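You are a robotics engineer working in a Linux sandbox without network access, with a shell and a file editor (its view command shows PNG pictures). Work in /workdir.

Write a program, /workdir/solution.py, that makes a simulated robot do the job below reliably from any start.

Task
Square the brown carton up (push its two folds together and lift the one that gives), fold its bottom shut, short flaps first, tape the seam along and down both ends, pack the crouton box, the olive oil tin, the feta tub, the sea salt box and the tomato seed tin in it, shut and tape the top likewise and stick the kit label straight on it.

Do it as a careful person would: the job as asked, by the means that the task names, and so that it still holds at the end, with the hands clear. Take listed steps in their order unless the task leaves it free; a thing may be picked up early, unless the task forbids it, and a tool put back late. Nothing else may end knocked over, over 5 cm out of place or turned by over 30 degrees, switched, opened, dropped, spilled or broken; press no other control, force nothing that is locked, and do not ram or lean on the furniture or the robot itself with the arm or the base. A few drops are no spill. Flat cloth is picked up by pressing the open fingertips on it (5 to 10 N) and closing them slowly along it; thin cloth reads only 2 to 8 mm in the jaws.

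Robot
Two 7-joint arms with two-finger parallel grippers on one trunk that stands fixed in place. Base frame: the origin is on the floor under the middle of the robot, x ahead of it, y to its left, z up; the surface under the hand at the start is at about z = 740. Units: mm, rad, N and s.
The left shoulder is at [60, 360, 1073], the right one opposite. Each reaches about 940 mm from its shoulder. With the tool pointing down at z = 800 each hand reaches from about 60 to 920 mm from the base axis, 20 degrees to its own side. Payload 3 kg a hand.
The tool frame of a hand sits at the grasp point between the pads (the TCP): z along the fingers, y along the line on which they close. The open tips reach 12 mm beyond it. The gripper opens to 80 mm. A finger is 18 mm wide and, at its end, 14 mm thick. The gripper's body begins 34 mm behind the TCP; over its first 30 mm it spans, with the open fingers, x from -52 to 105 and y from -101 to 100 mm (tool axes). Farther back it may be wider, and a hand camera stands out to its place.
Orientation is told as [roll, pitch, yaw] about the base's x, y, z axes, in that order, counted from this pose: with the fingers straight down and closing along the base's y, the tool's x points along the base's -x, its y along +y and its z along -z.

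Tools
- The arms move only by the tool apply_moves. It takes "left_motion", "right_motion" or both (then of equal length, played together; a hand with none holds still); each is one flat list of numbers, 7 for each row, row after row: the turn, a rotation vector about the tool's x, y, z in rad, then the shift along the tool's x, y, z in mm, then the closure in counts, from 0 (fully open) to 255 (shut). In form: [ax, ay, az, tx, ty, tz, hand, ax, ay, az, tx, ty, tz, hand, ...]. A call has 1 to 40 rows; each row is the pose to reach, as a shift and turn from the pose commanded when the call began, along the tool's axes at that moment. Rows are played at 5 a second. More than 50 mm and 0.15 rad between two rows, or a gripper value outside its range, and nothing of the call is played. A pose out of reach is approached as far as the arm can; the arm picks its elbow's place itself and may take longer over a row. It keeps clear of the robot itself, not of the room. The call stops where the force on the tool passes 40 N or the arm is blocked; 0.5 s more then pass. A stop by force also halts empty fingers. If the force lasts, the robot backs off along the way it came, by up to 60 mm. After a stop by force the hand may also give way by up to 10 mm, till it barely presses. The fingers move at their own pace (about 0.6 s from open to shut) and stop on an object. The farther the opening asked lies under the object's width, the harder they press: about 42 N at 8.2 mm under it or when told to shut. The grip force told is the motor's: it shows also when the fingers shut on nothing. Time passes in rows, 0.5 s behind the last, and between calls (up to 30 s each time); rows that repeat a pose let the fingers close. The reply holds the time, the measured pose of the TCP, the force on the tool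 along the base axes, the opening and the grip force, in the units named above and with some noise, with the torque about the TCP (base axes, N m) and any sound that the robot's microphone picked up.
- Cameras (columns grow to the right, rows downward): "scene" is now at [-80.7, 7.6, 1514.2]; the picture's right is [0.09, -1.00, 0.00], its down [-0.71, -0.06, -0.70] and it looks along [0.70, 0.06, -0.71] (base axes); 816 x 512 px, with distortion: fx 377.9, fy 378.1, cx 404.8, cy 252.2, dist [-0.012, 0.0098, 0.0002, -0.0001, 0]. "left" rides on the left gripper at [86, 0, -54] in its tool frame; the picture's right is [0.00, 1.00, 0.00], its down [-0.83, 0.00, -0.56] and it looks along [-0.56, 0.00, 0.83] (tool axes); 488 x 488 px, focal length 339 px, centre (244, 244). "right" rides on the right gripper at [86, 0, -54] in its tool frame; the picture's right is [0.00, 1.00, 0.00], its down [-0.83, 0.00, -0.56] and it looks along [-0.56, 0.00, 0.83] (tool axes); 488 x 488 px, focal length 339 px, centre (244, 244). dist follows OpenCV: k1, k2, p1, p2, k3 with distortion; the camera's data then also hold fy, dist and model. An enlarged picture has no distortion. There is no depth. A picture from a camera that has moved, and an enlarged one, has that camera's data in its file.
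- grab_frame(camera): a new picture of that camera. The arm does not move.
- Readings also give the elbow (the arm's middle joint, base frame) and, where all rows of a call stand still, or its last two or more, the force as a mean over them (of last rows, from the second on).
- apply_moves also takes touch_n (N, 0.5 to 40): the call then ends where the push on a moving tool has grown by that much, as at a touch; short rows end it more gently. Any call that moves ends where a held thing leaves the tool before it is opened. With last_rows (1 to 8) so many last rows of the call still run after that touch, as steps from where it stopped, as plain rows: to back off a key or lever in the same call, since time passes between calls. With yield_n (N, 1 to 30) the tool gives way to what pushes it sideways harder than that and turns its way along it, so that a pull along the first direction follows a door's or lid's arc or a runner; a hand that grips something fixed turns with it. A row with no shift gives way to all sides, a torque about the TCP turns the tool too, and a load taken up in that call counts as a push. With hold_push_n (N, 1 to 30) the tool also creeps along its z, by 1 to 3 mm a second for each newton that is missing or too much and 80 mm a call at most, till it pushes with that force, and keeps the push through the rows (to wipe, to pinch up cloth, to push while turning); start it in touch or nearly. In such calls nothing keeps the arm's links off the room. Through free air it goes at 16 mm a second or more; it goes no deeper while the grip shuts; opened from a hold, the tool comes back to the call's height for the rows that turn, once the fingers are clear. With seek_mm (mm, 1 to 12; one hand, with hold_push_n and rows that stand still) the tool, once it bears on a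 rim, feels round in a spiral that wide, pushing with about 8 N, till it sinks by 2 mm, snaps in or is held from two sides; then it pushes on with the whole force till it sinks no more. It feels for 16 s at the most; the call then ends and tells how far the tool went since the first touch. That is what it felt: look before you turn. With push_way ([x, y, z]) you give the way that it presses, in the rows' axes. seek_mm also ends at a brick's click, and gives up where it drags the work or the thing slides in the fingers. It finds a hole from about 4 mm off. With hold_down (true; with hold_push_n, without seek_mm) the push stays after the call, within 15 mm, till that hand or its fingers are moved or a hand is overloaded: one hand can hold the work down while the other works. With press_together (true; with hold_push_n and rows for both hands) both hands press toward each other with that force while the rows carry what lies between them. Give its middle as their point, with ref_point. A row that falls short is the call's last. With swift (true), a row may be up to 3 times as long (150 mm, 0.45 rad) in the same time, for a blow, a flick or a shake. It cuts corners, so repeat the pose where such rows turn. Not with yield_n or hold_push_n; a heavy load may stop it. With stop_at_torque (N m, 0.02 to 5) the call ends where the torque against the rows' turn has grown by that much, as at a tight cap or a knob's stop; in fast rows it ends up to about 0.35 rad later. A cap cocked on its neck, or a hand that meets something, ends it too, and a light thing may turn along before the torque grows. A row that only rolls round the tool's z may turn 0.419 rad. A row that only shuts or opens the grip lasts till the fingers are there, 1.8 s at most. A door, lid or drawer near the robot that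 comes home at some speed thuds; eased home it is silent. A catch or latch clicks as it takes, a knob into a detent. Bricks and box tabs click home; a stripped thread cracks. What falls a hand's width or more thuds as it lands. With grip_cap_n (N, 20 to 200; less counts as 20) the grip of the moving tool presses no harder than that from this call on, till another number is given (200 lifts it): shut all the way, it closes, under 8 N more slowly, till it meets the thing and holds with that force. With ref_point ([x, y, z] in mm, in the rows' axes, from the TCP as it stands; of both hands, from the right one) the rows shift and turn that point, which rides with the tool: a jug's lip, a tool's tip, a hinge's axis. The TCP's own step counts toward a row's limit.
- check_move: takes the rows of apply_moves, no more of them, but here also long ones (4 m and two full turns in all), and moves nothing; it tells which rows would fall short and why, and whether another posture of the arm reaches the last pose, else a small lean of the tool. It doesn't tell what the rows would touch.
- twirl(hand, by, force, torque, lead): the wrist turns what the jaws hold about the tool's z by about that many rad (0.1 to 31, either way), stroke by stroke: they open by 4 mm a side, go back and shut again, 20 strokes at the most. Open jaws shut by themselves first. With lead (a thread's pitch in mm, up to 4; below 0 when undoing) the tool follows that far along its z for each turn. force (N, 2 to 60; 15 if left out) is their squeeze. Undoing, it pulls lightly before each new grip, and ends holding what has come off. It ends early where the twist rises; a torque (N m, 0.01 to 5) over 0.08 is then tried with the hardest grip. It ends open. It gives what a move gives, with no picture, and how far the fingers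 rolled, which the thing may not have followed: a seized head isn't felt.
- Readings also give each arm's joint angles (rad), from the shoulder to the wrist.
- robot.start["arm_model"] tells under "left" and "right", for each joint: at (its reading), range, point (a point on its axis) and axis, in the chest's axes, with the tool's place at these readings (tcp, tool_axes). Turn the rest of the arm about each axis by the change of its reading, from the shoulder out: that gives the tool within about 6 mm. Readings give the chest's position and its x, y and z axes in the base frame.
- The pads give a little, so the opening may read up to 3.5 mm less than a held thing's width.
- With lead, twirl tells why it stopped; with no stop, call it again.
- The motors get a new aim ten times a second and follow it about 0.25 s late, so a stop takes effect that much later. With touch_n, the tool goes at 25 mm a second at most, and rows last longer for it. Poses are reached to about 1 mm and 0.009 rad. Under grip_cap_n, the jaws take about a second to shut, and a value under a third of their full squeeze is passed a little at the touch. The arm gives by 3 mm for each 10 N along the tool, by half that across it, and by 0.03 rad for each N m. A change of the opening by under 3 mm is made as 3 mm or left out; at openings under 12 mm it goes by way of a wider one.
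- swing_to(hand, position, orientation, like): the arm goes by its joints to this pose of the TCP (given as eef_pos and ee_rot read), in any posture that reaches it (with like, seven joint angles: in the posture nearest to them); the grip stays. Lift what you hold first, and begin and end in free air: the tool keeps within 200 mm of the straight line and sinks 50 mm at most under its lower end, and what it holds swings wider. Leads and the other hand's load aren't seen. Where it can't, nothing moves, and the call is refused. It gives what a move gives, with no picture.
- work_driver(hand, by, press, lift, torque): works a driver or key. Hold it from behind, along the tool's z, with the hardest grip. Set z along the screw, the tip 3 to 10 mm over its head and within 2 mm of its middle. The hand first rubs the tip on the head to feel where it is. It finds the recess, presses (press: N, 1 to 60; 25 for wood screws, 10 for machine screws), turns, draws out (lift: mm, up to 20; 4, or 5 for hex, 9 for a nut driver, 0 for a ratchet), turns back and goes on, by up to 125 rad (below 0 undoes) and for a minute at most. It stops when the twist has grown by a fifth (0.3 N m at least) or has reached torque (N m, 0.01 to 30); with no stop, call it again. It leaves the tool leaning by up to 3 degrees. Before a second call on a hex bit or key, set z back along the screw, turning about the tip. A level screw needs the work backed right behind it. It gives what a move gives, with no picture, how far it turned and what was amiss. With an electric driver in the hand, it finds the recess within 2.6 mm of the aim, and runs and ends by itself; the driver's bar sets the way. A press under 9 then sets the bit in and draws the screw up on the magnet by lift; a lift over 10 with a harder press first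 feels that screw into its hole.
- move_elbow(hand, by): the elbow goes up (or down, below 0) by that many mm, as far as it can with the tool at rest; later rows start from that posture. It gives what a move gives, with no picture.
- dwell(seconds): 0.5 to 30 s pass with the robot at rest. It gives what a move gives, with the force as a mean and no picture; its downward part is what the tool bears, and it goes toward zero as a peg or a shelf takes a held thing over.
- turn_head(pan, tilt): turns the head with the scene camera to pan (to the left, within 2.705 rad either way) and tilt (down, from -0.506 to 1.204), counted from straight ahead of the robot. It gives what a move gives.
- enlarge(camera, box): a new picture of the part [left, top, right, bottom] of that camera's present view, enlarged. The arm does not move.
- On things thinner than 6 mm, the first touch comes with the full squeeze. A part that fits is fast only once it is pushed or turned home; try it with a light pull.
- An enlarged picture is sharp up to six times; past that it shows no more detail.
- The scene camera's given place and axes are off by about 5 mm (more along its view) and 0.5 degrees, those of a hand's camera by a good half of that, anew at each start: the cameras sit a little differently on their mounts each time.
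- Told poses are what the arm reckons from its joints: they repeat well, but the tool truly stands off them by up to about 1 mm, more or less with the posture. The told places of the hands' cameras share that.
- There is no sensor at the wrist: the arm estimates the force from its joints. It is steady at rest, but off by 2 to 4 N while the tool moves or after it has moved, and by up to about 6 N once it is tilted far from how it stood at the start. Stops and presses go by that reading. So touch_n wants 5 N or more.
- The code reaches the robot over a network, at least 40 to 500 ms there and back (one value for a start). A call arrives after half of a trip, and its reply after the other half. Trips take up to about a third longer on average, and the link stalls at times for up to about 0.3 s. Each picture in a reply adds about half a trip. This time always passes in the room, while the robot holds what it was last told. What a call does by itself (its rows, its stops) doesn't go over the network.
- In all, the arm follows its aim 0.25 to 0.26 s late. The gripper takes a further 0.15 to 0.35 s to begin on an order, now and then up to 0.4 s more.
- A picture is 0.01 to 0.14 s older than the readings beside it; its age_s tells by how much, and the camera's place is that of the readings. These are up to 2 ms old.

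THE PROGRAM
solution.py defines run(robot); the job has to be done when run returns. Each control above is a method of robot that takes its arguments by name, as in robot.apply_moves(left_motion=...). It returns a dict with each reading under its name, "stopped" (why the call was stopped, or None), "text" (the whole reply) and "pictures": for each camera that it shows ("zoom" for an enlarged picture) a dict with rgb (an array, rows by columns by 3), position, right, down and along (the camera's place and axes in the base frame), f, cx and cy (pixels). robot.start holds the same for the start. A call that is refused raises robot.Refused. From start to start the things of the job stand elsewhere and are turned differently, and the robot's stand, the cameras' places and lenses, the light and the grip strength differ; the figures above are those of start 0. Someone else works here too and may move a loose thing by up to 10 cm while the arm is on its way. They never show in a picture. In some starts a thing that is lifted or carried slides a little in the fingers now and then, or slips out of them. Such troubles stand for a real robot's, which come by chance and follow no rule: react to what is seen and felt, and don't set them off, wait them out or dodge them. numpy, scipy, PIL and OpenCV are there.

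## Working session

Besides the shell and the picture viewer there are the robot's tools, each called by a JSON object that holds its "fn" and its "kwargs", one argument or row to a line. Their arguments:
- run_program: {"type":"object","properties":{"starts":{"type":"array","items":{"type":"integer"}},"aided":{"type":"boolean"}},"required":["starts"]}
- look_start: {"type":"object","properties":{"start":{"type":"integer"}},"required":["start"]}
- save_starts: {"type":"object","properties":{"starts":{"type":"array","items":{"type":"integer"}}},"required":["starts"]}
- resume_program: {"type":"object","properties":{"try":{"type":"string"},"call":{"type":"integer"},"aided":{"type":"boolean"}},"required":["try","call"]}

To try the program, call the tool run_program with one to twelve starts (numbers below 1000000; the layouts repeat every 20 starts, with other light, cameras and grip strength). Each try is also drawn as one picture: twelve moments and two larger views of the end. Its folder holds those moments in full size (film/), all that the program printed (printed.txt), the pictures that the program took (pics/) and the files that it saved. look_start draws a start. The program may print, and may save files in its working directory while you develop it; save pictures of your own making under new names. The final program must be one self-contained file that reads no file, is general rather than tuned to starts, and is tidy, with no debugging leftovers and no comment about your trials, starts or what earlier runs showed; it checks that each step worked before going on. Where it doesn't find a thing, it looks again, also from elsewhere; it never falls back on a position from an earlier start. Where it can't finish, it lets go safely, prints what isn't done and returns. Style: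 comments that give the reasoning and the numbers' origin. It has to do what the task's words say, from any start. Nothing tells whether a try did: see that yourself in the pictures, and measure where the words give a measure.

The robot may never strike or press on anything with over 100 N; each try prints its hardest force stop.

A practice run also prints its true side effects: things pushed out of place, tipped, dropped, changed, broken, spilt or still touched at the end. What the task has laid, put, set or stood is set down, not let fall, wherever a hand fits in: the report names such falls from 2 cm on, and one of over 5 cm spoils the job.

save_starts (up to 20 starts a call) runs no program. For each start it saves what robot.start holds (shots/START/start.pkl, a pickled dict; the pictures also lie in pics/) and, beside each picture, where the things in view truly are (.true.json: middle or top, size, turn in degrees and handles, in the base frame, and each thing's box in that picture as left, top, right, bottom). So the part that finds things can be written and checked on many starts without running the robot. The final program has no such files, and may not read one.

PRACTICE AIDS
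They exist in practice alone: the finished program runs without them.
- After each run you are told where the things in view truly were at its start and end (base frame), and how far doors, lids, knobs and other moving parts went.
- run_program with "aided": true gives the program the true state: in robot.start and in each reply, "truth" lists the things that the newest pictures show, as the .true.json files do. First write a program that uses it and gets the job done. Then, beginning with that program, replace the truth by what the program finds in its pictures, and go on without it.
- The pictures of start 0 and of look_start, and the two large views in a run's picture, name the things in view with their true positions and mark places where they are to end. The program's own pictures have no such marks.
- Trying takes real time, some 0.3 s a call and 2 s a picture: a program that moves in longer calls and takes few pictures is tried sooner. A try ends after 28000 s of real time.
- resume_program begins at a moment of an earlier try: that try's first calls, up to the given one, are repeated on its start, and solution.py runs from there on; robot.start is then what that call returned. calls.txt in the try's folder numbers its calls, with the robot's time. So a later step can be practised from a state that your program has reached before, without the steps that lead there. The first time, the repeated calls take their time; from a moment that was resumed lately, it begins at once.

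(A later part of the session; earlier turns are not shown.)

```bash
cd /workdir && cat src/60_erect.py src/65_shut.py src/67_tape.py src/75_label.py src/90_run.py
```

```text
# ---------------------------------------------------------------------------------------------
# Squaring the carton up

def slide_flat(job, goal):
    """Draw the flat carton to the goal with both hands, pressing on it where they reach best."""
    def paths(x, y):
        places = np.linspace(job.seen['flat carton'], goal, 5)
        return pair([[placed(((x, y + s * 100, TABLE + 24), leaning(s, 0), FOLD_OPENING), np.r_[p[:2], 0], rz(p[2]))
                      for s in (1, -1)] for p in places])

    def worth(spot):
        way = paths(*spot)
        return (min(margin(**way), 0.2) + min(gap_to(job.blocks('flat carton'), *way['left'], *way['right']), 14) / 50
                - norm(spot) / 5000)

    spot = max(itertools.product((0, -80), (0, 70, -70)), key=worth)
    job.go(**{h: [shifted(path[0], 90 * Z), *path] for h, path in paths(*spot).items()})
    if job.look('flat carton', HANDS) < 15:
        drag(job.arms, 7, **paths(*spot))
        job.put('flat carton', goal)


def make_room(job):
    """Choose the places of the whole job, clear them, and slide the flat carton to the first one."""
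    flat, room = job.seen['flat carton'], job.room.without('flat carton')
    squaring = room.for_squaring(flat)
    room = room.without(*squaring.hinder)
    _, before, after = room.for_turning()
    tube = room.without(*before.hinder, *after.hinder).for_tube(before.place)
    job.tube_place, job.work_place = tube.place, before.place
    choices = squaring, before, after, tube
    note('plan', *[f'[{_f(c.place)}] {c.cost:.0f} {c.hinder or ""}' for c in choices], 'flat', _f(flat))  # DEV
    clear_for(job, *choices)
    if norm(squaring.place - flat) > 0:
        slide_flat(job, squaring.place)


def open_tube(job):
    """Push the folds together till the tube is at its stop, and hold it by its short walls."""
    arms, flat = job.arms, job.seen['flat carton']
    arms.move(25, **pair([folds(flat, 2, 8, 60), folds(flat, 2, 8, 12)]))
    arms.move(CREEP, **pair([folds(flat, 2, 8), folds(flat, 2)]))
    try:
        arms.move(**pair([folds(flat, angle) for angle in np.linspace(2, 30, 12)]))
    except Stopped:
        return False
    arms.move(**pair([folds(flat, angle) for angle in np.linspace(34, 126, 24)]))
    middle = np.r_[flat[:2], TABLE + 175] + rz(flat[2]) @ (0, 50, 0)
    arms.move(**pair([tube_grip(middle, rz(flat[2]), 8)]))
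    free = {h: arms.force(h) for h in HANDS}
    arms.move(CREEP, **pair([tube_grip(middle, rz(flat[2]), -4)]))
    note('tube grip', [_f((arms.force(h) - free[h]) @ rz(flat[2])) for h in HANDS])  # DEV
    return True


def square_up(job):
    """Open the flat carton and stand it on its top flaps."""
    arms = job.arms
    if job.carton:
        return
    for _ in range(5):
        make_room(job)
        flat, (*xy, yaw) = job.seen['flat carton'], job.tube_place
        job.go(**pair([folds(flat, 2, 8, 110)] + [folds(flat, angle) for angle in (2, 55, 90, 126)]
                      + tube_turn(xy, yaw) + tube_release(xy, yaw)))
        moved = job.look('flat carton', HANDS)
        note('flat', _f(job.seen['flat carton'], 1), 'moved %.1f' % moved, true_carton())  # DEV
        if moved > 9:
            continue
        if open_tube(job):
            break
        arms.move(**pair([folds(flat, 2, 8, 5), folds(flat, 2, 8, 110)]))
    else:
        raise Unfinished('the carton does not open')
    job.remove('flat carton')
    job.aloft = True
    arms.nudge(**{h: 60 * Z for h in HANDS})
    arms.move(15, **pair(tube_turn(xy, yaw)))
    stood, *away = tube_release(xy, yaw)
    arms.move(20, rest=0, **pair([[shifted(s, 14 * Z) for s in stood]]))
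    arms.move(CREEP, **pair([stood]))
    job.aloft = False
    # Let go, the tube springs back to about 103 degrees.
    job.carton = Carton(xy, yaw - 43, True, 13)
    arms.move(**pair(away[:2]))
    arms.ease(FAST, **pair(away[2:]))


def carry_square(job, goal):
    """Take the carton by its short flaps, pull it square and set it down at the goal."""
    arms, c = job.arms, job.carton

    def grips(carton, opening, up=0):
        return [carton.short_flap_grip(SIDE[h], opening, up) for h in HANDS]

    now = np.r_[c.xy, c.yaw, c.skew]
    way = [Carton(x[:2], x[2], c.bottom_up, x[3]) for x in np.linspace(now, np.r_[goal, 0], 8)]
    job.go(**pair([grips(c, 48, 60), grips(c, 48), grips(way[-1], 48)]))
    arms.jaws(rest=0, cap=200, left=48, right=48)
    arms.move(20, **pair([grips(c, 48)]))
    arms.jaws(left=0, right=0)
    if all(1 < arms.opening(h) < 6 for h in HANDS):
        arms.move(**pair([grips(there, 0, 9) for there in way]))
        arms.move(CREEP, **pair([grips(way[-1], 0)]))
        job.carton = way[-1]
    arms.jaws(left=40, right=40)
    arms.nudge(25, left=60 * Z, right=60 * Z)


def stand_square(job):
    for _ in range(4):
        c = job.look_at_carton(job.carton, (10, 5, 5, 4))
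        if abs(c.skew) < 2.5 and norm((np.r_[c.xy, c.yaw] - job.work_place) * (1, 1, 2)) < 12:
            return
        carry_square(job, job.work_place)
    raise Unfinished('the carton does not stay square')


# ---------------------------------------------------------------------------------------------
# Folding the flaps

def fold_flaps(job):
    """Fold the short flaps, then the long ones over them.

    A long flap jams on the short ones' side edges unless these are right down, and all spring back.
    So each hand holds a short flap down with one finger while its jaws bend the near long flap over.
    """
    arms, c = job.arms, job.come_to_carton(lambda c: {h: c.folding(SIDE[h]) for h in HANDS})

    def both(*pose, **more):
        return [c.straddle(SIDE[h], *pose, **more) for h in HANDS]

    def edge(hand, opening, roll, **more):
        return c.straddle(SIDE[hand], 89.5, 22.5, opening, roll, **more)

    def unhook(hand):
        """The inner finger is wedged between the two flaps. Drawn upward, it would take the carton along."""
        step = edge(hand, 14, 38)
        arms.move(rest=3, **{hand: [step, shifted(step, 4 * SIDE[hand] * step[1][:, 1])]})
        arms.move(5, **{hand: [edge(hand, 14, 38, up=8, out=14)]})

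    arms.jaws(rest=0, cap=200, left=24, right=24)
    arms.move(25, **pair([both(0, 35, 24, gap=35)]))
    arms.move(**pair([both(0, 35, 24, gap=6)] + [both(a, 35, 24) for a in range(0, 26, 5)]))
    arms.jaws(left=7, right=7)
    arms.move(**pair([both(a, np.interp(a, (25, 70, 89.5), (35, 19, 22.5)), 7) for a in np.linspace(30, 89.5, 13)]))
    arms.jaws(left=0, right=0)
    arms.move(**pair([both(89.5, 22.5, 0, roll) for roll in np.linspace(0, 38, 11)]))
    # The long flap now holds the short ones. The left hand takes it higher up and bends it further.
    unhook('left')
    arms.move(left=[edge('left', 22, 37, up=20, out=14), edge('left', 22, 36, up=42)])
    arms.jaws(left=0)
    unhook('right')
    arms.move(right=[edge('right', 22, 37, up=25, out=50)])
    arms.move(left=[shifted(edge('left', 0, roll, up=42), -1.5 * Z) for roll in (40, 45, 50, 55)])
    # The right hand takes the flap over, shuts it, and pins the carton down against the next push.
    c.flaps[:] = 54, 0, 88, 88
    arms.nudge(25, right=c.frame @ (0, -20, 70))
    job.go(right=[shifted(c.push(-1, 53, 30), 75 * Z), c.push(-1, 53), c.push(-1, 90)])
    arms.move(25, right=[c.push(-1, 53, 25)])
    arms.move(right=[c.push(-1, 53, gap) for gap in (8, 4, 0)])
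    arms.jaws(left=22)
    arms.move(left=[edge('left', 22, 54, up=42, out=50)])
    arms.move(right=[c.push(-1, a) for a in range(55, 91, 5)] + [c.push(-1, 90, gap) for gap in (-3, -6)])
    c.flaps[0] = 90
    arms.nudge(25, left=c.frame @ (0, 20, 70))
    job.go(left=[shifted(c.push(1, 0, 20), 70 * Z), c.push(1, 0), c.push(1, 90)])
    arms.move(25, left=[c.push(1, 0, 20)])
    arms.move(left=[c.push(1, 0, 6)] + [c.push(1, a) for a in range(0, 91, 5)] + [c.push(1, 90, -3)])
    arms.move(**pair([[c.push(SIDE[h], a) for h in HANDS] for a in range(88, 29, -5)]))
    arms.move(25, **{h: [shifted(c.push(SIDE[h], 30, 15), c.frame @ (0, SIDE[h] * 40, 80))] for h in HANDS})


def shut(job):
    """Creased to 90 degrees, the long flaps spring back half way; that keeps the short ones down."""
    for _ in range(3):
        fold_flaps(job)
        flaps = job.look_at_carton(job.carton.with_flaps(CREASED), (7, 4, 1, 7)).flaps
        if flaps[:2].min() > 30 and flaps[2:].min() > 70:
            return
    raise Unfinished('the flaps do not stay folded')


# ---------------------------------------------------------------------------------------------
# Taping

def take_gun(job):
    arms = job.arms

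    def grip():
        return shifted(placed(GUN_GRIP, *job.seen['tape gun']), 0, 42)

    if 'tape gun' not in job.room.things:
        job.find_again('tape gun')
    for _ in range(5):
        job.go(right=[shifted(back(grip(), 70), 60 * Z), grip()])
        if job.look('tape gun', ['right']) > 25:
            continue
        arms.move(25, right=[back(grip(), 70), back(grip(), 30)])
        if not arms.move(touch=10, right=[grip()]):
            arms.jaws(cap=200, right=0)
            if abs(arms.opening('right') - 22) < 4:
                job.gun_home = job.gun_home or job.seen['tape gun']
                job.hold('right', 'tape gun', GUN_GRIP, np.c_[(GUN_BALLS[:, :3] - GUN_GRIP[0]) @ GUN_GRIP[1], GUN_BALLS[:, 3]])
                arms.nudge(right=30 * Z)
                arms.nudge(25, right=80 * Z)
                return
            arms.jaws(right=42)
        arms.move(25, right=[back(grip(), 70)])
    raise Unfinished('cannot pick up the tape gun')


def put_gun_back(job):
    arms = job.arms
    if 'right' not in job.held:
        take_gun(job)
    step = placed(job.grip['right'], *job.gun_home)
    job.go(right=[shifted(step, 110 * Z), step])
    arms.move(25, right=[shifted(step, 40 * Z)])
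    arms.move(6, right=[shifted(step, 8 * Z)])  # a gun that has tipped in the jaws lands 20 mm early
    arms.move(CREEP, right=[shifted(step, Z)])
    job.let_go('right', 42)
    job.put('tape gun', job.gun_home)
    arms.ease(25, right=[back(arms.aim['right'], 60), shifted(back(arms.aim['right'], 60), 60 * Z)])


def lay_tape(job):
    """Run the gun up the right end, along the seam and down the left end, and cut the tape."""
    def hold(c):
        """The left hand shuts both flaps with its open jaws, which leave the tape's lane free."""
        return [c.fingers_on(1, 0, 62, height, 64, 50) for height in (120, 60, 0)]

    def gun(y, height, angle):
        return placed(job.grip['right'], *c.gun(y, height, angle))

    def roller():
        """Where the roller is aimed: along the seam, and above the top."""
        return ((gun_at(arms.aim['right'], job.grip['right'])[0] - c.origin) @ c.frame - 7.5 * Z)[1:]

    def tell(tag):  # DEV
        note(tag, _f(roller(), 1), 'F', _f(arms.force('right') @ c.frame), 'T', _f(arms.reading['right_torque'] @ c.frame, 1), '|', _f(arms.force('left') @ c.frame), arms.heard.count('rip'), 'snap' in arms.heard)  # DEV

    arms = job.arms
    if 'right' not in job.held:
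        take_gun(job)
    c = job.come_to_carton(lambda c: {'right': [placed(job.grip['right'], *c.gun(*way)) for way in [(-175, 80, 5)] + TAPE_WAY],
                                      'left': hold(c)})
    grip = find_gun_grip(job.views, arms.pose('right'), job.grip['right'])
    if grip is None:
        put_gun_back(job)
        raise Stopped('the gun does not sit right in the jaws')
    job.grip['right'] = grip
    true_gun()  # DEV
    arms.move(20, left=hold(c)[1:2])
    free = {'left': arms.force('left')}
    arms.move(7, left=hold(c)[2:])
    arms.press(20, 14, free, left=-Z)
    tell('held')  # DEV
    arms.move(25, right=[gun(-175, 80, 5), gun(-170, -45, 5)])
    arms.move(right=[gun(-150, -45, 5), gun(-144, -45, 5)])
    # The roller, 12 mm in radius, presses with about 6 N when aimed 7 mm too deep. The arm's reading of
    # the force is too rough to go by alone; but the tape rips when it sticks, which it does from 4 N on.
    free, arms.heard = {'right': arms.force('right')}, ''
    for wall in (-131, -129, -127, -125):
        stuck = 'rip' in arms.heard
        arms.move(CREEP, right=[gun(wall, -45, 5)])
        if stuck:
            break
    tell('wall')  # DEV
    if 'rip' not in arms.heard:
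        raise Stopped('the tape does not stick')
    arms.move(6, right=[gun(wall, -3, 5)] + [gun(-END - (-END - wall) * cos(a), -3 + 12.5 * sin(a), 5) for a in (20, 45, 70, 90)]
              + [gun(-105, 9.5, 5)])
    tell('corner')  # DEV
    arms.press(7, 6, free, right=-Z)
    top = roller()[1]
    tell('top')  # DEV
    arms.move(right=[gun(-20, top, 5)])
    # 100 mm of tape hold the flaps down.
    arms.nudge(6, left=12 * Z)
    arms.ease(FAST, left=[shifted(arms.aim['left'], c.frame @ (0, 110, 110))])
    job.stand_by('left')
    arms.move(right=[gun(112, top, 5)])
    tell('end')  # DEV
    # To roll down the end the gun must trail far over, and the left hand must hold the carton again.
    arms.move(right=[gun(112, 24, 5)] + [gun(112, 24, angle) for angle in np.linspace(5, -58, 9)])
    holds = [c.steadying(height) for height in (70, 0, -8)]
    job.go(left=holds)
    arms.move(20, left=[shifted(holds[1], 10 * Z)])
    free = {'left': arms.force('left')}
    arms.move(CREEP, left=[holds[1]])
    arms.press(18, 11, free, left=-Z)
    tell('held')  # DEV
    # Pressed on while it rounds this corner, the roller would hook behind it.
    arms.move(5, right=[gun(118, 14, -58)] + [gun(END + 16 * sin(a), 16 * cos(a), -58) for a in (0, 30, 60, 90)]
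              + [gun(END + 17, -14, -58)])
    # Pushed down the wall ahead of the hand, it would dig in and shove the carton. So it presses step by step.
    wall, deepest = END + 9, END + 1
    for height in (-14, -32, -47, -52, -TAIL):
        arms.move(6, right=[gun(wall + 9, roller()[1], -58), gun(wall + 9, height, -58)])
        arms.heard = ''
        for y in np.arange(wall + 1.5, deepest, -1.5):
            arms.move(CREEP, right=[gun(y, height, -58)])
            if 'rip' in arms.heard:
                wall, deepest = y, y - 3.5
                break
        tell('wall')  # DEV
    wall = roller()[0]
    for angle in range(-48, -27, 4):  # tipped up, the gun sets its blade on the tape
        arms.move(right=[gun(wall, -TAIL, angle)])
        if 'snap' in arms.heard:
            break
    tell(angle)  # DEV
    job.carton = c.with_flaps(SHUT, True)
    arms.move(right=[gun(150, -TAIL, angle)])
    arms.ease(25, right=[gun(150, -50, -55), gun(148, 35, -55)], left=[shifted(holds[0], 30 * Z)])
    job.stand_by('left')
    arms.ease(30, right=[gun(100, 45, -50), gun(60, 45, 5), gun(-175, 70, 5)])


def tape(job):
    for _ in range(3):
        job.attempt(lay_tape)
        job.attempt(put_gun_back)
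        c = job.look_at_carton(job.carton)
        DEBUG[:] = [0]; note('taped', _f(taped_share(job.views, c), 2), _f([d.min() for d in DEBUG[1:]], 2)); DEBUG.clear()  # DEV
        if c.taped and taped_share(job.views, c).min() > 0.7:
            return
    raise Unfinished('the tape does not hold all along')


# ---------------------------------------------------------------------------------------------
# The label

def take_label(job):
    arms = job.arms

    def grip(away=0, up=0):
        label = job.seen['kit label']
        return shifted(label_grip(label, 28), rz(label[2]) @ (-away, 0, up))

    for _ in range(5):
        job.go(left=[grip(60, 90), grip(25), grip(), grip(-10, 130)])
        if job.look('kit label', ['left']) > 25:
            continue
        arms.move(20, left=[grip(30, 25), grip(30, 5)])
        # The label's end sticks where it first meets the lower finger: 16 mm from its tip.
        arms.move(5, left=[grip(30, -14), grip(-1, -14), grip()])
        arms.jaws(cap=200, left=0)
        arms.move(6, left=[shifted(grip(-away, up), 0, 0) for away, up in ((0, 20), (10, 60), (10, 130))])
        arms.ease(25, left=[shifted(grip(60, 140), 0, 0)])
        # The jaws cannot feel a label; but it must be gone from the feeder.
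        area = near(job.seen['kit label'], 110)
        if find_label([job.eyes.hand('left'), job.eyes.scene(area)], area) is None:
            job.room.things['feeder'] = job.room.things['kit label'][1:]
            job.hold('left', 'kit label', None, [(0, 0, 40, 42), (0, 0, 85, 42)])
            return
        arms.jaws(left=28)
    raise Unfinished('cannot pick up the label')


def lay_label(job):
    arms = job.arms
    job.stand_by('right')
    if 'left' not in job.held:
        take_label(job)
    c = job.come_to_carton(lambda c: {'left': [c.label(0, 50), c.label(0), c.label(85.5, away=40)]})
    arms.move(left=[c.label(0, 8)])
    arms.ease(5, left=[c.label(0, -1), c.label(55, -1), c.label(68, -1)])
    arms.move(CREEP, touch=6, left=[c.label(85.5, -0.5)])
    note('laid', _f(arms.force('left') @ c.frame), arms.heard[-60:])  # DEV


def leave_label(job):
    """The glue also sticks to the lower finger, so the right hand holds the label down while that leaves."""
    arms, c = job.arms, job.carton
    holds = [c.fingers_on(-1, -42, -42, height, 30, 42) for height in (70, 0)]
    job.go(right=holds)
    arms.move(20, right=[shifted(holds[1], 10 * Z)])
    arms.move(CREEP, right=[shifted(holds[1], 3 * Z)])
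    arms.press(8, 10, right=-Z)
    job.let_go('left', 12)
    arms.ease(5, left=[back(arms.aim['left'], 40)])
    arms.ease(FAST, left=[shifted(arms.aim['left'], c.frame @ (0, 80, 100))])
    arms.nudge(right=20 * Z)


def rub_label(job):
    """Press the label on all along, and see that it lies flat and straight."""
    arms, c = job.arms, job.carton
    job.stand_by('left')
    if arms.aim['right'][0][2] > c.origin[2] + 100:
        job.go(right=[c.fingers_on(-1, -42, y, height, 30) for y, height in ((-43, 60), (43, 0))])
    for y in (-43, -14, 14, 43):
        arms.move(20, right=[c.fingers_on(-1, -42, y, height, 30) for height in (25, 10)])
        arms.move(CREEP, right=[c.fingers_on(-1, -42, y, 2, 30)])
        arms.press(8, 8, right=-Z)
        arms.nudge(right=22 * Z)
    arms.nudge(FAST, right=80 * Z)
    c = job.look_at_carton(c, (7, 4, 1, 0))
    x, quality = fit(lambda x: (c.at(LABEL_EDGES @ rz(x[2] - 90).T + (x[0], x[1], 8)), []), (-42, 0, 0), (7, 12, 5), job.views)
    t = _P.truth['kit label']; note('label', _f(x, 1), 'q%.2f' % quality, 'true', _f((np.array(t['centre']) - c.origin) @ c.frame, 1), round(t['yaw'] - c.yaw + 90, 1), t['tilt'])  # DEV
    if quality < 0.5 or abs(x[2]) > 5:
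        raise Unfinished('the label does not lie flat and straight on the carton')


def stick_label(job):
    for step in (lay_label, leave_label, rub_label):
        job.attempt(step)
    job.stand_by(*HANDS)


# ---------------------------------------------------------------------------------------------
# The whole job

STAGES = ((survey, 'finding the things'), (square_up, 'opening the carton'), (stand_square, 'squaring it up'),
          (shut, 'folding the bottom'), (tape, 'taping the bottom'), (turn_upright, 'turning it upright'),
          (pack, 'packing'), (shut, 'folding the top'), (tape, 'taping the top'), (stick_label, 'sticking on the label'))


def give_up(job):
    """Set down what the hands hold, and take them out of the work."""
    job.withdraw('')
    for hand, name in list(job.held.items()):
        if name == 'tape gun':
            put_gun_back(job)
        elif name in GOODS:
            set_aside(job, name)
        else:
            job.let_go(hand, 40)
    job.stand_by(*HANDS)


def run(robot):
    job = Job(robot)
    for i, (stage, _) in enumerate(STAGES):
        try:
            job.attempt(stage)
        except Unfinished as why:
            print(f'Not done ({why}):', ', '.join(words for _, words in STAGES[i:]))
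            with contextlib.suppress(Unfinished):
                job.attempt(give_up)
            return
    print('The carton is packed, taped and labelled.')
```

```bash
cd /workdir && cat src/30_view.py src/32_fit.py src/35_find.py src/38_eyes.py
```

```text
# ---------------------------------------------------------------------------------------------
# Pictures and cameras

class View:
    """A picture with its camera. The mount's error, once known, is taken off the told place."""

    def __init__(self, picture, camera):
        self.camera = camera
        self.rgb = np.ascontiguousarray(picture['rgb'])
        self.f = picture['f']
        self.centre = np.array([picture['cx'], picture['cy']])
        self.told = (np.array(picture['position'], float),
                     Rotation.from_matrix(np.c_[picture['right'], picture['down'], picture['along']]).as_matrix())
        self.eye, self.axes = self.told
        self.size = np.array(self.rgb.shape[1::-1])
        self.smooth = cv2.GaussianBlur(self.rgb.astype(np.uint16) * 256, (0, 0), 0.7)
        self.screen = np.zeros(self.rgb.shape[:2], np.uint8)  # 1 where the robot is in the way
        self.cast = 0

    def tint(self, cast):
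        self.cast = cast
        return self

    def light(self, uv):
        """The logarithm of red, green and blue: an edge then has the same step in sun and in shade."""
        return np.log(sample(self.smooth, uv) / np.float32(256) + 25)

    def hsv(self, points):
        """Hue, saturation and value at points in the room."""
        rgb = sample(self.smooth, self.project(points)) / np.float32(255 * 256)
        h, s, v = np.moveaxis(cv2.cvtColor(rgb.reshape(1, -1, 3), cv2.COLOR_RGB2HSV).reshape(rgb.shape), -1, 0)
        return h - self.cast, s, v

    def mount(self, error):
        """error: shift (mm) and rotation vector (rad) in the camera's own axes."""
        eye, a = self.told
        self.eye, self.axes = eye + a @ error[:3], a @ rotmat(error[3:])
        return self

    def project(self, points):
        d = (np.asarray(points, float) - self.eye) @ self.axes
        return self.centre + self.f * d[..., :2] / np.maximum(d[..., 2:], 1e-3)

    def rays(self, uv):
        d = (np.asarray(uv, float) - self.centre) / self.f
        return unit(np.concatenate([d, np.ones_like(d[..., :1])], -1) @ self.axes.T)

    def inside(self, uv, rim=2):
        return ((uv >= rim) & (uv <= self.size - rim)).all(-1)

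    def shows(self, points, boxes=()):
        """Whether points are in the picture, and hidden neither by the robot nor by the boxes."""
        uv = self.project(points)
        seen = self.inside(uv, 3) & (sample(self.screen, uv) < 0.5)
        for box in boxes:
            seen &= ~box.hides(points, self.eye)
        return seen


def sample(image, uv):
    """Bilinear values of an image at points of any shape; the border is repeated."""
    flat = (np.asarray(uv) - PIXEL).reshape(-1, 2).astype(np.float32)
    count = len(flat)
    flat = np.concatenate([flat, np.zeros((-count % 1024, 2), np.float32)]).reshape(-1, 1024, 2)
    out = cv2.remap(image, flat, None, cv2.INTER_LINEAR, borderMode=cv2.BORDER_REPLICATE)
    return out.reshape((-1,) + image.shape[2:])[:count].reshape(np.shape(uv)[:-1] + image.shape[2:])


PIXEL = 0.5  # picture coordinates count from the corner of the first pixel, arrays from its middle


def plane_grid(x0, x1, y0, y1, step, z):
    gx, gy = np.meshgrid(np.arange(x0, x1, step), np.arange(y0, y1, step), indexing='ij')
    return np.stack([gx, gy, np.full(gx.shape, float(z))], -1)


def shared_marks(views):
    """Marks that pictures have in common: each mark's picture and place in it, and pairs of marks."""
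    step, level = 1.25, TABLE + 30
    sift = cv2.SIFT_create(2000, contrastThreshold=0.015)
    places, codes = [], []
    for v in views:
        # Seen from straight above, a mark looks the same from every camera.
        ray = v.rays(v.size / 2)
        x, y, _ = v.eye + ray * (level - v.eye[2]) / ray[2]
        grid = plane_grid(max(200, x - 350), x + 350, y - 420, y + 420, step, level)
        top = sample(cv2.cvtColor(v.rgb, cv2.COLOR_RGB2GRAY), v.project(grid))
        keys, code = sift.detectAndCompute(top, cv2.erode(v.shows(grid).astype(np.uint8), np.ones((9, 9))))
        places.append(grid[0, 0] + step * np.array([(k.pt[1], k.pt[0], 0) for k in keys]).reshape(-1, 3))
        codes.append(code)
    first = np.cumsum([0] + [len(p) for p in places])
    pairs = []
    for i, j in itertools.combinations(range(len(views)), 2):
        if norm(views[i].eye - views[j].eye) < 30 or min(len(places[i]), len(places[j])) < 2:
            continue
        gap = (codes[i] ** 2).sum(1)[:, None] + (codes[j] ** 2).sum(1) - 2 * codes[i] @ codes[j].T
        gap[cdist(places[i], places[j]) > 90] = 400 ** 2  # more than the parallax of any of the things
        best, (least, second) = gap.argmin(1), np.partition(gap, 1, 1)[:, :2].T
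        sure = (least < 0.55 * second) & (least < 250 ** 2) & (gap.argmin(0)[best] == np.arange(len(best)))
        pairs += [(first[i] + k, first[j] + best[k]) for k in np.flatnonzero(sure)]
    return (np.repeat(np.arange(len(views)), np.diff(first)),
            np.concatenate([v.project(p) for v, p in zip(views, places)]), np.array(pairs).reshape(-1, 2))


def calibrate(views):
    """How each camera sits on its mount; the views are corrected by it.

    The rays to one mark must meet. The hands move by known amounts between the pictures, which
    fixes the scale and the place of the whole.
    """
    picture, uv, pairs = shared_marks(views)
    cameras = sorted({v.camera for v in views})
    # The sizes of the errors, as the robot's description gives them.
    spread = np.array([[5, 5, 8, .009, .009, .009] if c == 'scene' else [3, 3, 3, .005, .005, .005] for c in cameras])

    def rays(x, marks):
        eye, ray = np.zeros((2,) + marks.shape + (3,))
        for n, v in enumerate(views):
            v.mount((x.reshape(-1, 6) * spread)[cameras.index(v.camera)])
            mine = picture[marks] == n
            eye[mine], ray[mine] = v.eye, v.rays(uv[marks[mine]])
        return eye, ray

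    def pair_miss(x):
        eye, ray = rays(x, pairs)
        return ((eye[:, 1] - eye[:, 0]) * unit(np.cross(ray[:, 0], ray[:, 1]))).sum(1)[:, None]

    def solve(miss, x, softs):
        for soft in softs:  # wrong matches are weighed down step by step
            weight = 1 / (1 + (norm(miss(x)) / soft) ** 2)
            weight *= np.sqrt(min(1, 600 / (weight ** 2).sum())) / soft  # many marks share one error of the arm
            x = least_squares(lambda x: np.r_[(miss(x) * weight[:, None]).ravel(), x], x, max_nfev=3).x
        return x

    x = solve(pair_miss, np.zeros(spread.size), (6, 3))
    # A mark in three or more pictures also fixes depth, which a pair leaves free.
    good = pairs[norm(pair_miss(x)) < 3]
    _, track = connected_components(coo_matrix((np.ones(len(good)), good.T), (len(uv),) * 2), directed=False)
    length = np.bincount(track)
    pictures = np.bincount(np.unique(np.c_[track, picture], axis=0)[:, 0])
    marks = np.flatnonzero(((length >= 3) & (length == pictures))[track])
    track = np.unique(track[marks], return_inverse=True)[1]

    def track_miss(x):
        eye, ray = rays(x, marks)
        across = np.eye(3) - ray[:, :, None] * ray[:, None]
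        a, b = np.zeros((track.max() + 1, 3, 3)), np.zeros((track.max() + 1, 3, 1))
        np.add.at(a, track, across)
        np.add.at(b, track, across @ eye[..., None])
        return (across @ (np.linalg.solve(a, b)[track] - eye[..., None]))[..., 0]

    x = solve(track_miss, x, (4, 2, 1, 0.7, 0.7))
    rays(x, marks)
    return dict(zip(cameras, x.reshape(-1, 6) * spread))


WOOD = 25  # the table's hue; each camera's colour cast is taken off so that it shows this


def tints(views):
    """By how much each camera shifts the hue of the wood, which covers most of the table."""
    grid, hues = plane_grid(440, 760, -700, 700, 8.0, TABLE), {}
    for v in views:
        h, s, _ = v.hsv(grid)
        hues.setdefault(v.camera, []).extend(h[v.shows(grid) & (h > 10) & (h < 48) & (s > 0.2)])
    return {camera: np.percentile(h, 30) - WOOD if h else 0 for camera, h in hues.items()}


def colour(view, points, hue, width, pale=0.2):
    """0 to 1: how well the picture has this hue at the points. Glare only takes saturation away."""
    h, s, _ = view.hsv(points)
    return np.clip(2 - 2 * np.abs(wrap(h - hue)) / width, 0, 1) * np.clip(s / pale - 0.5, 0, 1)


def whiteness(view, points, dark=0.45):
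    _, s, v = view.hsv(points)
    return np.clip(2.5 - s / 0.1, 0, 1) * np.clip((v - dark) / 0.2, 0, 1)


def mean_of_views(views, points, measure, boxes=()):
    """Mean of measure(view, points) over the pictures that show each point; 0 where none does."""
    total, count = np.zeros((2,) + points.shape[:-1], np.float32)
    for v in views:
        seen = v.shows(points, boxes)
        if seen.any():
            total[seen] += measure(v, points[seen])
            count += seen
    return total / np.maximum(count, 1)


def fit(model, guess, spread, views, others=(), pitch=7.0, rounds=(1, 0.3, 0.1)):
    """Lay a model's edges on the edges in the pictures.

    model(numbers) gives edges (pairs of ends) and the blocks that can hide them. The numbers are
    sought within about twice the spread. Returns them and the share of the seen edges that lie on
    an edge of a picture.
    """
    x, spread = np.array(guess, float), np.array(spread, float)
    rng = np.random.default_rng(0)
    ends = model(x)[0]
    counts = np.maximum(1, norm(ends[:, 1] - ends[:, 0]) // pitch).astype(int)
    which = np.repeat(np.arange(len(ends)), counts)
    part = np.concatenate([(np.arange(n) + 0.5) / n for n in counts])[:, None]
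    half, quality = 40, 0.0  # a profile across an edge has 2 * half + 1 samples

    def points(numbers):
        e, blocks = model(numbers)
        return e[which, 0] * (1 - part) + e[which, 1] * part, unit(e[which, 1] - e[which, 0]), blocks

    for scale in rounds:
        p, along, blocks = points(x)
        moved = [points(x + 0.01 * d)[0] for d in np.diag(spread * scale)]
        slopes, peaks, steps = [], [], []
        for v in views:
            seen = v.shows(p, list(blocks) + list(others))
            uv = v.project(p[seen])
            tangent = v.project(p[seen] + along[seen]) - uv
            # An edge seen end on tells nothing.
            long = norm(tangent) > 0.3 * v.f / norm(p[seen] - v.eye)
            if long.sum() < 4:
                continue
            seen[seen], uv, tangent = long, uv[long], unit(tangent[long])
            across = tangent[:, ::-1] * [1, -1]
            slope = np.stack([((v.project(m[seen]) - uv) * across).sum(1) for m in moved], 1) / 0.01
            step = max(0.25, 2.5 * np.percentile(norm(slope), 90) / half)
            line = uv[:, None] + across[:, None] * (np.arange(-half, half + 1) * step)[:, None]
            shift = across[:, None] * max(0.8, step * 0.6)
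            jump = sum(v.light(line + shift + t * tangent[:, None]) - v.light(line - shift + t * tangent[:, None])
                       for t in (-2, 0, 2)) / 3
            strength = norm(jump)
            crest = strength >= ndimage.maximum_filter1d(strength, 3, axis=1)
            peaks.append(crest * strength ** 2 / (strength ** 2 + 0.12 ** 2))
            slopes.append(slope / step)
            steps.append(np.full(len(slope), step))
        if not slopes:
            return x, 0.0
        slopes, peaks, steps = np.concatenate(slopes), np.concatenate(peaks), np.concatenate(steps)
        rows, reach = np.arange(len(slopes)), np.arange(-12, 13)
        width = 4.0 if scale == rounds[-1] else 2.5
        pull = np.exp(ndimage.grey_dilation(np.log(peaks + 1e-4), structure=-0.5 * (reach[None] / width) ** 2))
        pull[:, [0, -1]] = pull.mean()

        def score(d):
            at = np.clip(d @ slopes.T + half, 0, 2 * half - 1e-6)
            i = at.astype(int)
            return (pull[rows, i] * (i + 1 - at) + pull[rows, i + 1] * (at - i)).mean(1)

        # Draw trials, then draw again round the best of them, ever closer.
        trials = np.r_[np.zeros((1, len(x))), rng.normal(0, 1, (500 if scale == 1 else 150, len(x)))]
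        for size in (0.4, 0.25, 0.15, 0.08, 0.04, 0.02):
            best = trials[np.argsort(-score(trials))[:6]]
            trials = np.r_[best, np.repeat(best, 20, 0) + rng.normal(0, size, (120, len(x)))]
        scores = score(trials)
        x, quality = x + trials[scores.argmax()] * spread * scale, scores.max()
    return x, quality


# ---------------------------------------------------------------------------------------------
# The things of the job. Sizes were measured in pictures from several sides.

# Length, width and height; hue, its tolerance and the saturation that counts. Feta is white.
GOODS = {
    'crouton box': ((100, 54, 40), (39, 18, 0.42)),
    'olive oil tin': ((90, 50, 32), (95, 36, 0.2)),
    'feta tub': ((70, 52, 36), None),
    'sea salt box': ((70, 46, 32), (211, 30, 0.2)),
    'tomato seed tin': ((60, 42, 22), (3, 18, 0.13)),
}
WHOLE_TABLE = (220, 900, -760, 760)


def near(xy, reach):
    return xy[0] - reach, xy[0] + reach, xy[1] - reach, xy[1] + reach


def line(*points):
    p = np.array(points, float)
    return np.stack([p[:-1], p[1:]], 1)


def ring(centre, radius, count):
    """A level circle as a polygon whose sides cut it evenly."""
    a = np.linspace(0, 360, count + 1)
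    return line(*(np.array(centre) + radius / cos(180 / count) ** (2 / 3) * np.c_[cos(a), sin(a), 0 * a]))


def oblong(cells, middle, size):
    return (np.abs(cells - middle) - np.array(size) / 2).max(-1)


def match(layers, grid, reach, yaws, count=3):
    """The best places (x, y, yaw, score) for shapes that are filled and have a bare rim.

    layers: pairs of a map over the grid and a function that gives the distance from the shape.
    """
    step = grid[1, 0, 0] - grid[0, 0, 0]
    n = int((reach + 16) / step)
    cells = np.stack(np.meshgrid(*[np.arange(-n, n + 1) * step] * 2, indexing='ij'), -1)
    scores = np.zeros((len(yaws),) + grid.shape[:2], np.float32)
    for (i, yaw), (image, shape) in itertools.product(enumerate(yaws), layers):
        out = shape(cells @ rz(yaw)[:2, :2])
        fill, rim = out < 0, (out > 4) & (out < 16)
        kernel = (fill / fill.sum() - rim / rim.sum()).astype(np.float32)
        scores[i] += cv2.filter2D(image, -1, kernel, borderType=cv2.BORDER_CONSTANT) / len(layers)
    best, turned, found = scores.max(0), scores.argmax(0), []
    for _ in range(count):
        i = np.unravel_index(best.argmax(), best.shape)
        found.append((*grid[i][:2], yaws[turned[i]], best[i]))
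        best[norm(grid[..., :2] - grid[i][:2]) < 50] = -1
    return [f for f in found if f[3] > max(0.08, 0.25 * found[0][3])]


def best_fit(model, places, spread, views, others, least, turns=(0,), pitch=7.0):
    """The numbers (x, y, yaw) of the place where both colour and edges agree best, or None; and how well."""
    best, top = None, 0
    for place, extra in itertools.product(places, turns):
        x, quality = fit(model, np.add(place[:3], (0, 0, extra)), spread, views, others, pitch)
        filled = max(p[3] * (norm(x[:2] - p[:2]) < 40) for p in places)
        if DEBUG: DEBUG.append((quality, filled))  # DEV
        if quality > least and quality * min(filled / 0.2, 1) > top:
            best, top = x, quality * min(filled / 0.2, 1)
    return best, top


DEBUG = []  # DEV


def good_model(size, foot):
    def model(x):
        # Edges are rounded by about 1 mm, and a frame is printed 2.5 mm inside the top's outline.
        box = standing(x, x[2], np.subtract(size, (1.6, 1.6, 0.4)), foot)
        frame = np.array([(1, 1), (1, -1), (-1, -1), (-1, 1), (1, 1)]) * (np.array(size[:2]) / 2 - 2.5)
        return np.concatenate([box.edges(), line(*box.at(np.c_[frame, [size[2] / 2] * 5]))]), [box]

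    return model


def find_good(name, views, area, others=(), floor=TABLE):
    """The block of one of the goods, or None. It stands on whichever face, on the floor or on another of them.

    The block's second axis is the one to grasp it across. others: the blocks that can hide it. Those
    among them that are no bigger than the goods can bear it.
    """
    (length, width, height), hue = GOODS[name]
    bearers = [None]
    if floor > TABLE:
        bearers += [box for box in others if norm(box.half) < 62]
        if name == 'crouton box':
            hue = 29, 18, 0.65  # in the carton's brown light only its saturation tells it from the card
    best, top = None, 0
    on_side = (length, height, width) if length > 75 else (height, length, width)
    for size in ((length, width, height), on_side, (height, width, length)):
        for bearer in bearers:
            foot = top_of(bearer) if bearer else floor
            grid = plane_grid(*(near(bearer.centre, 90) if bearer else area), 4.0, foot + size[2])
            # Its sides have its colour too. They smear the top's outline one way and the foot's the other way.
            image = sum(mean_of_views(views, grid - Z * down, (lambda v, p: colour(v, p, *hue)) if hue else whiteness,
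                                      others) for down in (0, size[2] - 2)) / 2
            for box in others:
                image[box.distance(grid - Z * size[2] / 2) < -3] = 0
            places = match([(image, lambda c: oblong(c, 0, size[:2]))], grid, np.hypot(*size[:2]) / 2,
                           np.arange(0, 180, 10), 5)
            places = [p for p in places if floor == TABLE or p[3] > 0.2]  # the carton's shades pass for red
            # Glare on the top can shift the colour's middle, and a squat box can seem turned by a quarter.
            for spread in ((5, 5, 7), (10, 10, 9)):
                x, quality = best_fit(good_model(size, foot), places, spread, views, others, 0.48, (0, 90))
                quality += 0.05 * (size[2] == height)  # it seldom lies otherwise than flat
                if x is not None and quality > top and (not bearer or bearer.distance(np.r_[x[:2], foot - 5]) < 5):
                    best, top = standing(x, x[2], size, foot), quality
                if quality > 0.67:
                    break
        if top > 0.67:
            break
    return best


# The flat carton in its own axes: the flaps for the bottom toward -x, the folds at y = +-206.5.
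# Seen from above are a short wall (left of the slots at y = 35) and a long wall.
FLAT_EDGES = np.concatenate([
    line((-48, 206.5, 746), (48, 206.5, 746)), line((-48, -206.5, 752), (48, -206.5, 752)),
    *[line((55 * s, -202.6, 752.6), (137.3 * s, -202.6, 752.6), (137.3 * s, 33, 752.6), (55 * s, 33, 752.6))
      for s in (1, -1)],
    *[line((55 * s, 203, 747), (133.7 * s, 203, 747), (133.7 * s, 37, 752.6), (55 * s, 37, 752.6)) for s in (1, -1)]])


def flat_block(flat):
    return standing(flat, flat[2], (275, 413, 13))


def card(view, points):
    """Card is some 12 degrees yellower than the wood."""
    return colour(view, points, WOOD + 13, 9, 0.14)


def find_flat(views, area, others=()):
    """Middle and yaw of the flat carton, or None."""
    grid = plane_grid(*area, 6.0, TABLE + 10)
    image = mean_of_views(views, grid, card, others)
    places = match([(image, lambda c: oblong(c, 0, (272, 410)))], grid, 250, np.arange(-90, 90, 4), 2)
    return best_fit(lambda x: (FLAT_EDGES @ rz(x[2]).T + [x[0], x[1], 0], []), places, (7, 7, 2.5), views, others,
                    0.5, pitch=12)[0]


# The tape gun lies on its side plate. Its axes: the origin in the middle of the roller, x from the
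# handle to the roller, y toward the roll and the blade, z up from the plate.
GUN_LEVEL = TABLE + 29
ROLL = np.array([-105, 60.0])
HANDLE = Box((-230.5, 32.7, 0), np.eye(3), (129, 21, 30))
GUN_EDGES = np.concatenate([ring((*ROLL, 24.5), 37, 16), ring((*ROLL, 24.5), 54.3, 20), ring((0, 0, 26), 12.4, 8),
                            HANDLE.edges(False)])
GUN_BOXES = [Box((*ROLL, 0), rz(a), (101, 42, 50)) for a in (0, 45, 90, 135)] + [
    Box((*ROLL, 0), np.eye(3), (28, 28, 58)), Box(HANDLE.centre, np.eye(3), (132, 24, 34)),
    Box((-35, 15, 0), rz(-20), (100, 36, 54)), Box((-130, 35, -27), np.eye(3), (135, 50, 4))]

GUN_BALLS = np.array([[0, 0, 0, 35], [*ROLL, 0, 62], [-50, 25, 0, 45], [-220, 33, 0, 25], [-275, 33, 0, 25]])


def gun_boxes(origin, frame):
    return [Box(origin + frame @ b.centre, frame @ b.axes, 2 * b.half) for b in GUN_BOXES]


def find_gun(views, area, others=()):
    """The gun's origin and axes as it lies on the table, or None. Hub and handle are mint green."""
    grid = plane_grid(*area, 4.0, GUN_LEVEL + 20)
    image = mean_of_views(views, grid, lambda v, p: colour(v, p, 142, 36, 0.1), others)
    layers = [(image, lambda c: norm(c) - 37), (image, lambda c: oblong(c, HANDLE.centre[:2] - ROLL, (129, 22)))]

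    def origin(x):
        return np.array([x[0], x[1], GUN_LEVEL]) - rz(x[2]) @ [*ROLL, 0]

    def model(x):
        o, frame = origin(x), rz(x[2])
        return o + GUN_EDGES @ frame.T, [Box(o + frame @ HANDLE.centre, frame, 2 * HANDLE.half)]

    x = best_fit(model, match(layers, grid, 200, np.arange(-180, 180, 5), 2), (4, 4, 3), views, others, 0.45)[0]
    return None if x is None else (origin(x), rz(x[2]))


# The label lies on its feeder, x from its free end to its green band; the feeder's middle is 26 mm
# along x from the label's.
LABEL_LEVEL = TABLE + 75
LABEL_EDGES = np.concatenate([line((35, 38.5, 0), (-57.5, 38.5, 0), (-57.5, -38.5, 0), (35, -38.5, 0), (35, 38.5, 0)),
                              line((35, 38.5, 0), (57.5, 38.5, 0), (57.5, -38.5, 0), (35, -38.5, 0))])


def find_label(views, area, others=()):
    """Middle and yaw of the label on its feeder, or None."""
    grid = plane_grid(*area, 4.0, LABEL_LEVEL)
    layers = [(mean_of_views(views, grid, whiteness, others), lambda c: oblong(c, (-11, 0), (92, 76))),
              (mean_of_views(views, grid, lambda v, p: colour(v, p, 112, 40, 0.15), others),
               lambda c: oblong(c, (46, 0), (22, 76)))]
    return best_fit(lambda x: (LABEL_EDGES @ rz(x[2]).T + [x[0], x[1], LABEL_LEVEL], []),
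                    match(layers, grid, 70, np.arange(-180, 180, 8)), (4, 4, 5), views, others, 0.5)[0]


def label_boxes(label):
    """The label and its feeder."""
    return [standing(label, label[2], (116, 78, 3), LABEL_LEVEL - 2),
            standing(label[:2] + (rz(label[2]) @ [26, 0, 0])[:2], label[2], (118, 120, 75))]


def find_front(views, others):
    """x of the table's front edge. The scene camera also sees the lower edge of the 30 mm top."""
    def model(x):
        top = Box((x[0] + 300, 0, TABLE - 15), rz(x[1]), (600, 1000, 30))
        return np.concatenate([line(top.at((-300, -450, z)), top.at((-300, 450, z))) for z in (-15, 15)]), [top]

    return max((fit(model, (x, 0), (12, 0.5), views, others, 25, (1, 0.2)) for x in range(220, 500, 40)),
               key=lambda f: f[1])[0][0]


def leaflet_box(x):
    """The leaflet is an A3 sheet that leans back by 27 degrees; x tells its foot's middle and its yaw."""
    frame = rz(x[2]) @ ry(27)
    return Box(np.r_[x[:2], TABLE + 2] + frame @ (60, 0, 148.5), frame, (120, 420, 297))


def find_leaflet(views, front):
    """The block of the leaflet and its stand, or None."""
    def model(x):
        return line(*leaflet_box(x).at(np.array([(-1, 1, 1), (-1, 1, -1), (-1, -1, -1), (-1, -1, 1), (-1, 1, 1)])
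                                       * (60, 210, 148.5))), []

    # From the robot's head the sheet covers the table behind its foot. The wall, as white, is 700 mm back.
    grid = plane_grid(front + 250, front + 620, -600, 600, 8.0, TABLE)
    image = mean_of_views([v for v in views if v.camera == 'scene'], grid, lambda v, p: whiteness(v, p, 0.2))
    places = match([(image, lambda c: oblong(c, (30, 0), (60, 440)))], grid, 230, np.arange(-21, 22, 3), 6)
    x = best_fit(model, places, (8, 12, 2), views, (), 0.4, pitch=15)[0]
    return None if x is None else leaflet_box(x)


def find_clutter(views, known, front):
    """Points over the things on the table that are no part of the job: no picture shows wood there."""
    grid = plane_grid(front + 20, 900, -850, 850, 5.0, TABLE)
    bare, seen = np.zeros((2,) + grid.shape[:2], bool)
    for v in views:
        shown = v.shows(grid)
        _, s, light = v.hsv(grid)
        bare |= shown & (colour(v, grid, WOOD + 1, 9, 0.12) > 0.8) & (s < 0.6) & (light > 0.2)
        seen |= shown
    for box in known:
        bare |= box.distance(grid + Z) < 25
    return grid[::2, ::2][ndimage.binary_opening(seen & ~bare, np.ones((5, 5)))[::2, ::2]]


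# For each thing: how to find it, the blocks that it fills, and how far it reaches from the first one.
THINGS = {
    'flat carton': (find_flat, lambda flat: [flat_block(flat)], 260),
    'tape gun': (find_gun, lambda gun: gun_boxes(*gun), 210),
    'kit label': (find_label, label_boxes, 80),
    **{name: (functools.partial(find_good, name), lambda box: [box], 70) for name in GOODS},
}


class Eyes:
    """Takes pictures, with the mounts' errors and the colour casts taken off and the robot masked."""

    BALL = unit(np.array([p for p in itertools.product((-1, 0, 1), repeat=3) if any(p)])) * 1.15

    def __init__(self, arms):
        self.arms, self.mounts, self.tints, self.wide = arms, {}, {}, None

    def robot_parts(self):
        for hand in HANDS:
            p, r = self.arms.pose(hand)
            for centre, radius in zip(arm_balls(self.arms.joints(hand), hand), ARM_RADII):
                yield centre + radius * self.BALL
            yield MIRROR[hand] @ SHOULDER + (85, 110, 130) * self.BALL
            for points in ([b.at(Box.CORNERS * (b.half + 2)) for b in HAND_BOXES]
                           + [finger(self.arms.opening(hand), s) * (1.3, 1, 1) for s in (1, -1)]):
                yield p + points @ r.T

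    def view(self, picture, camera):
        v = View(picture, camera).mount(self.mounts.get(camera, np.zeros(6))).tint(self.tints.get(camera, 0))
        for points in self.robot_parts():
            ahead = points[(points - v.eye) @ v.axes[:, 2] > 40]
            if len(ahead) > 2:
                cv2.fillConvexPoly(v.screen, cv2.convexHull(v.project(ahead).astype(np.int32)), 1)
        v.screen = cv2.dilate(v.screen, np.ones((9, 9)))
        return v

    def hand(self, hand):
        return self.view(self.arms.robot.grab_frame(camera=hand)['pictures'][hand], hand)

    def aim_head(self):
        """Turn the head to the table once; the scene camera's error is known for this place alone."""
        self.arms.take(self.arms.robot.turn_head(pan=0, tilt=0.85))
        self.wide = View(self.arms.robot.grab_frame(camera='scene')['pictures']['scene'], 'scene')

    def scene(self, area, top=TABLE + 80):
        """An enlarged picture of an area of the table (x from, to, y from, to) up to a height."""
        uv = self.wide.project(np.array(list(itertools.product(area[:2], area[2:], (TABLE, top)))))
        low = np.clip(uv.min(0), 0, self.wide.size - 60)
        box = np.r_[low, np.clip(uv.max(0), low + 60, self.wide.size)].round().astype(int)
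        return self.view(self.arms.robot.enlarge(camera='scene', box=box.tolist())['pictures']['zoom'], 'scene')
```

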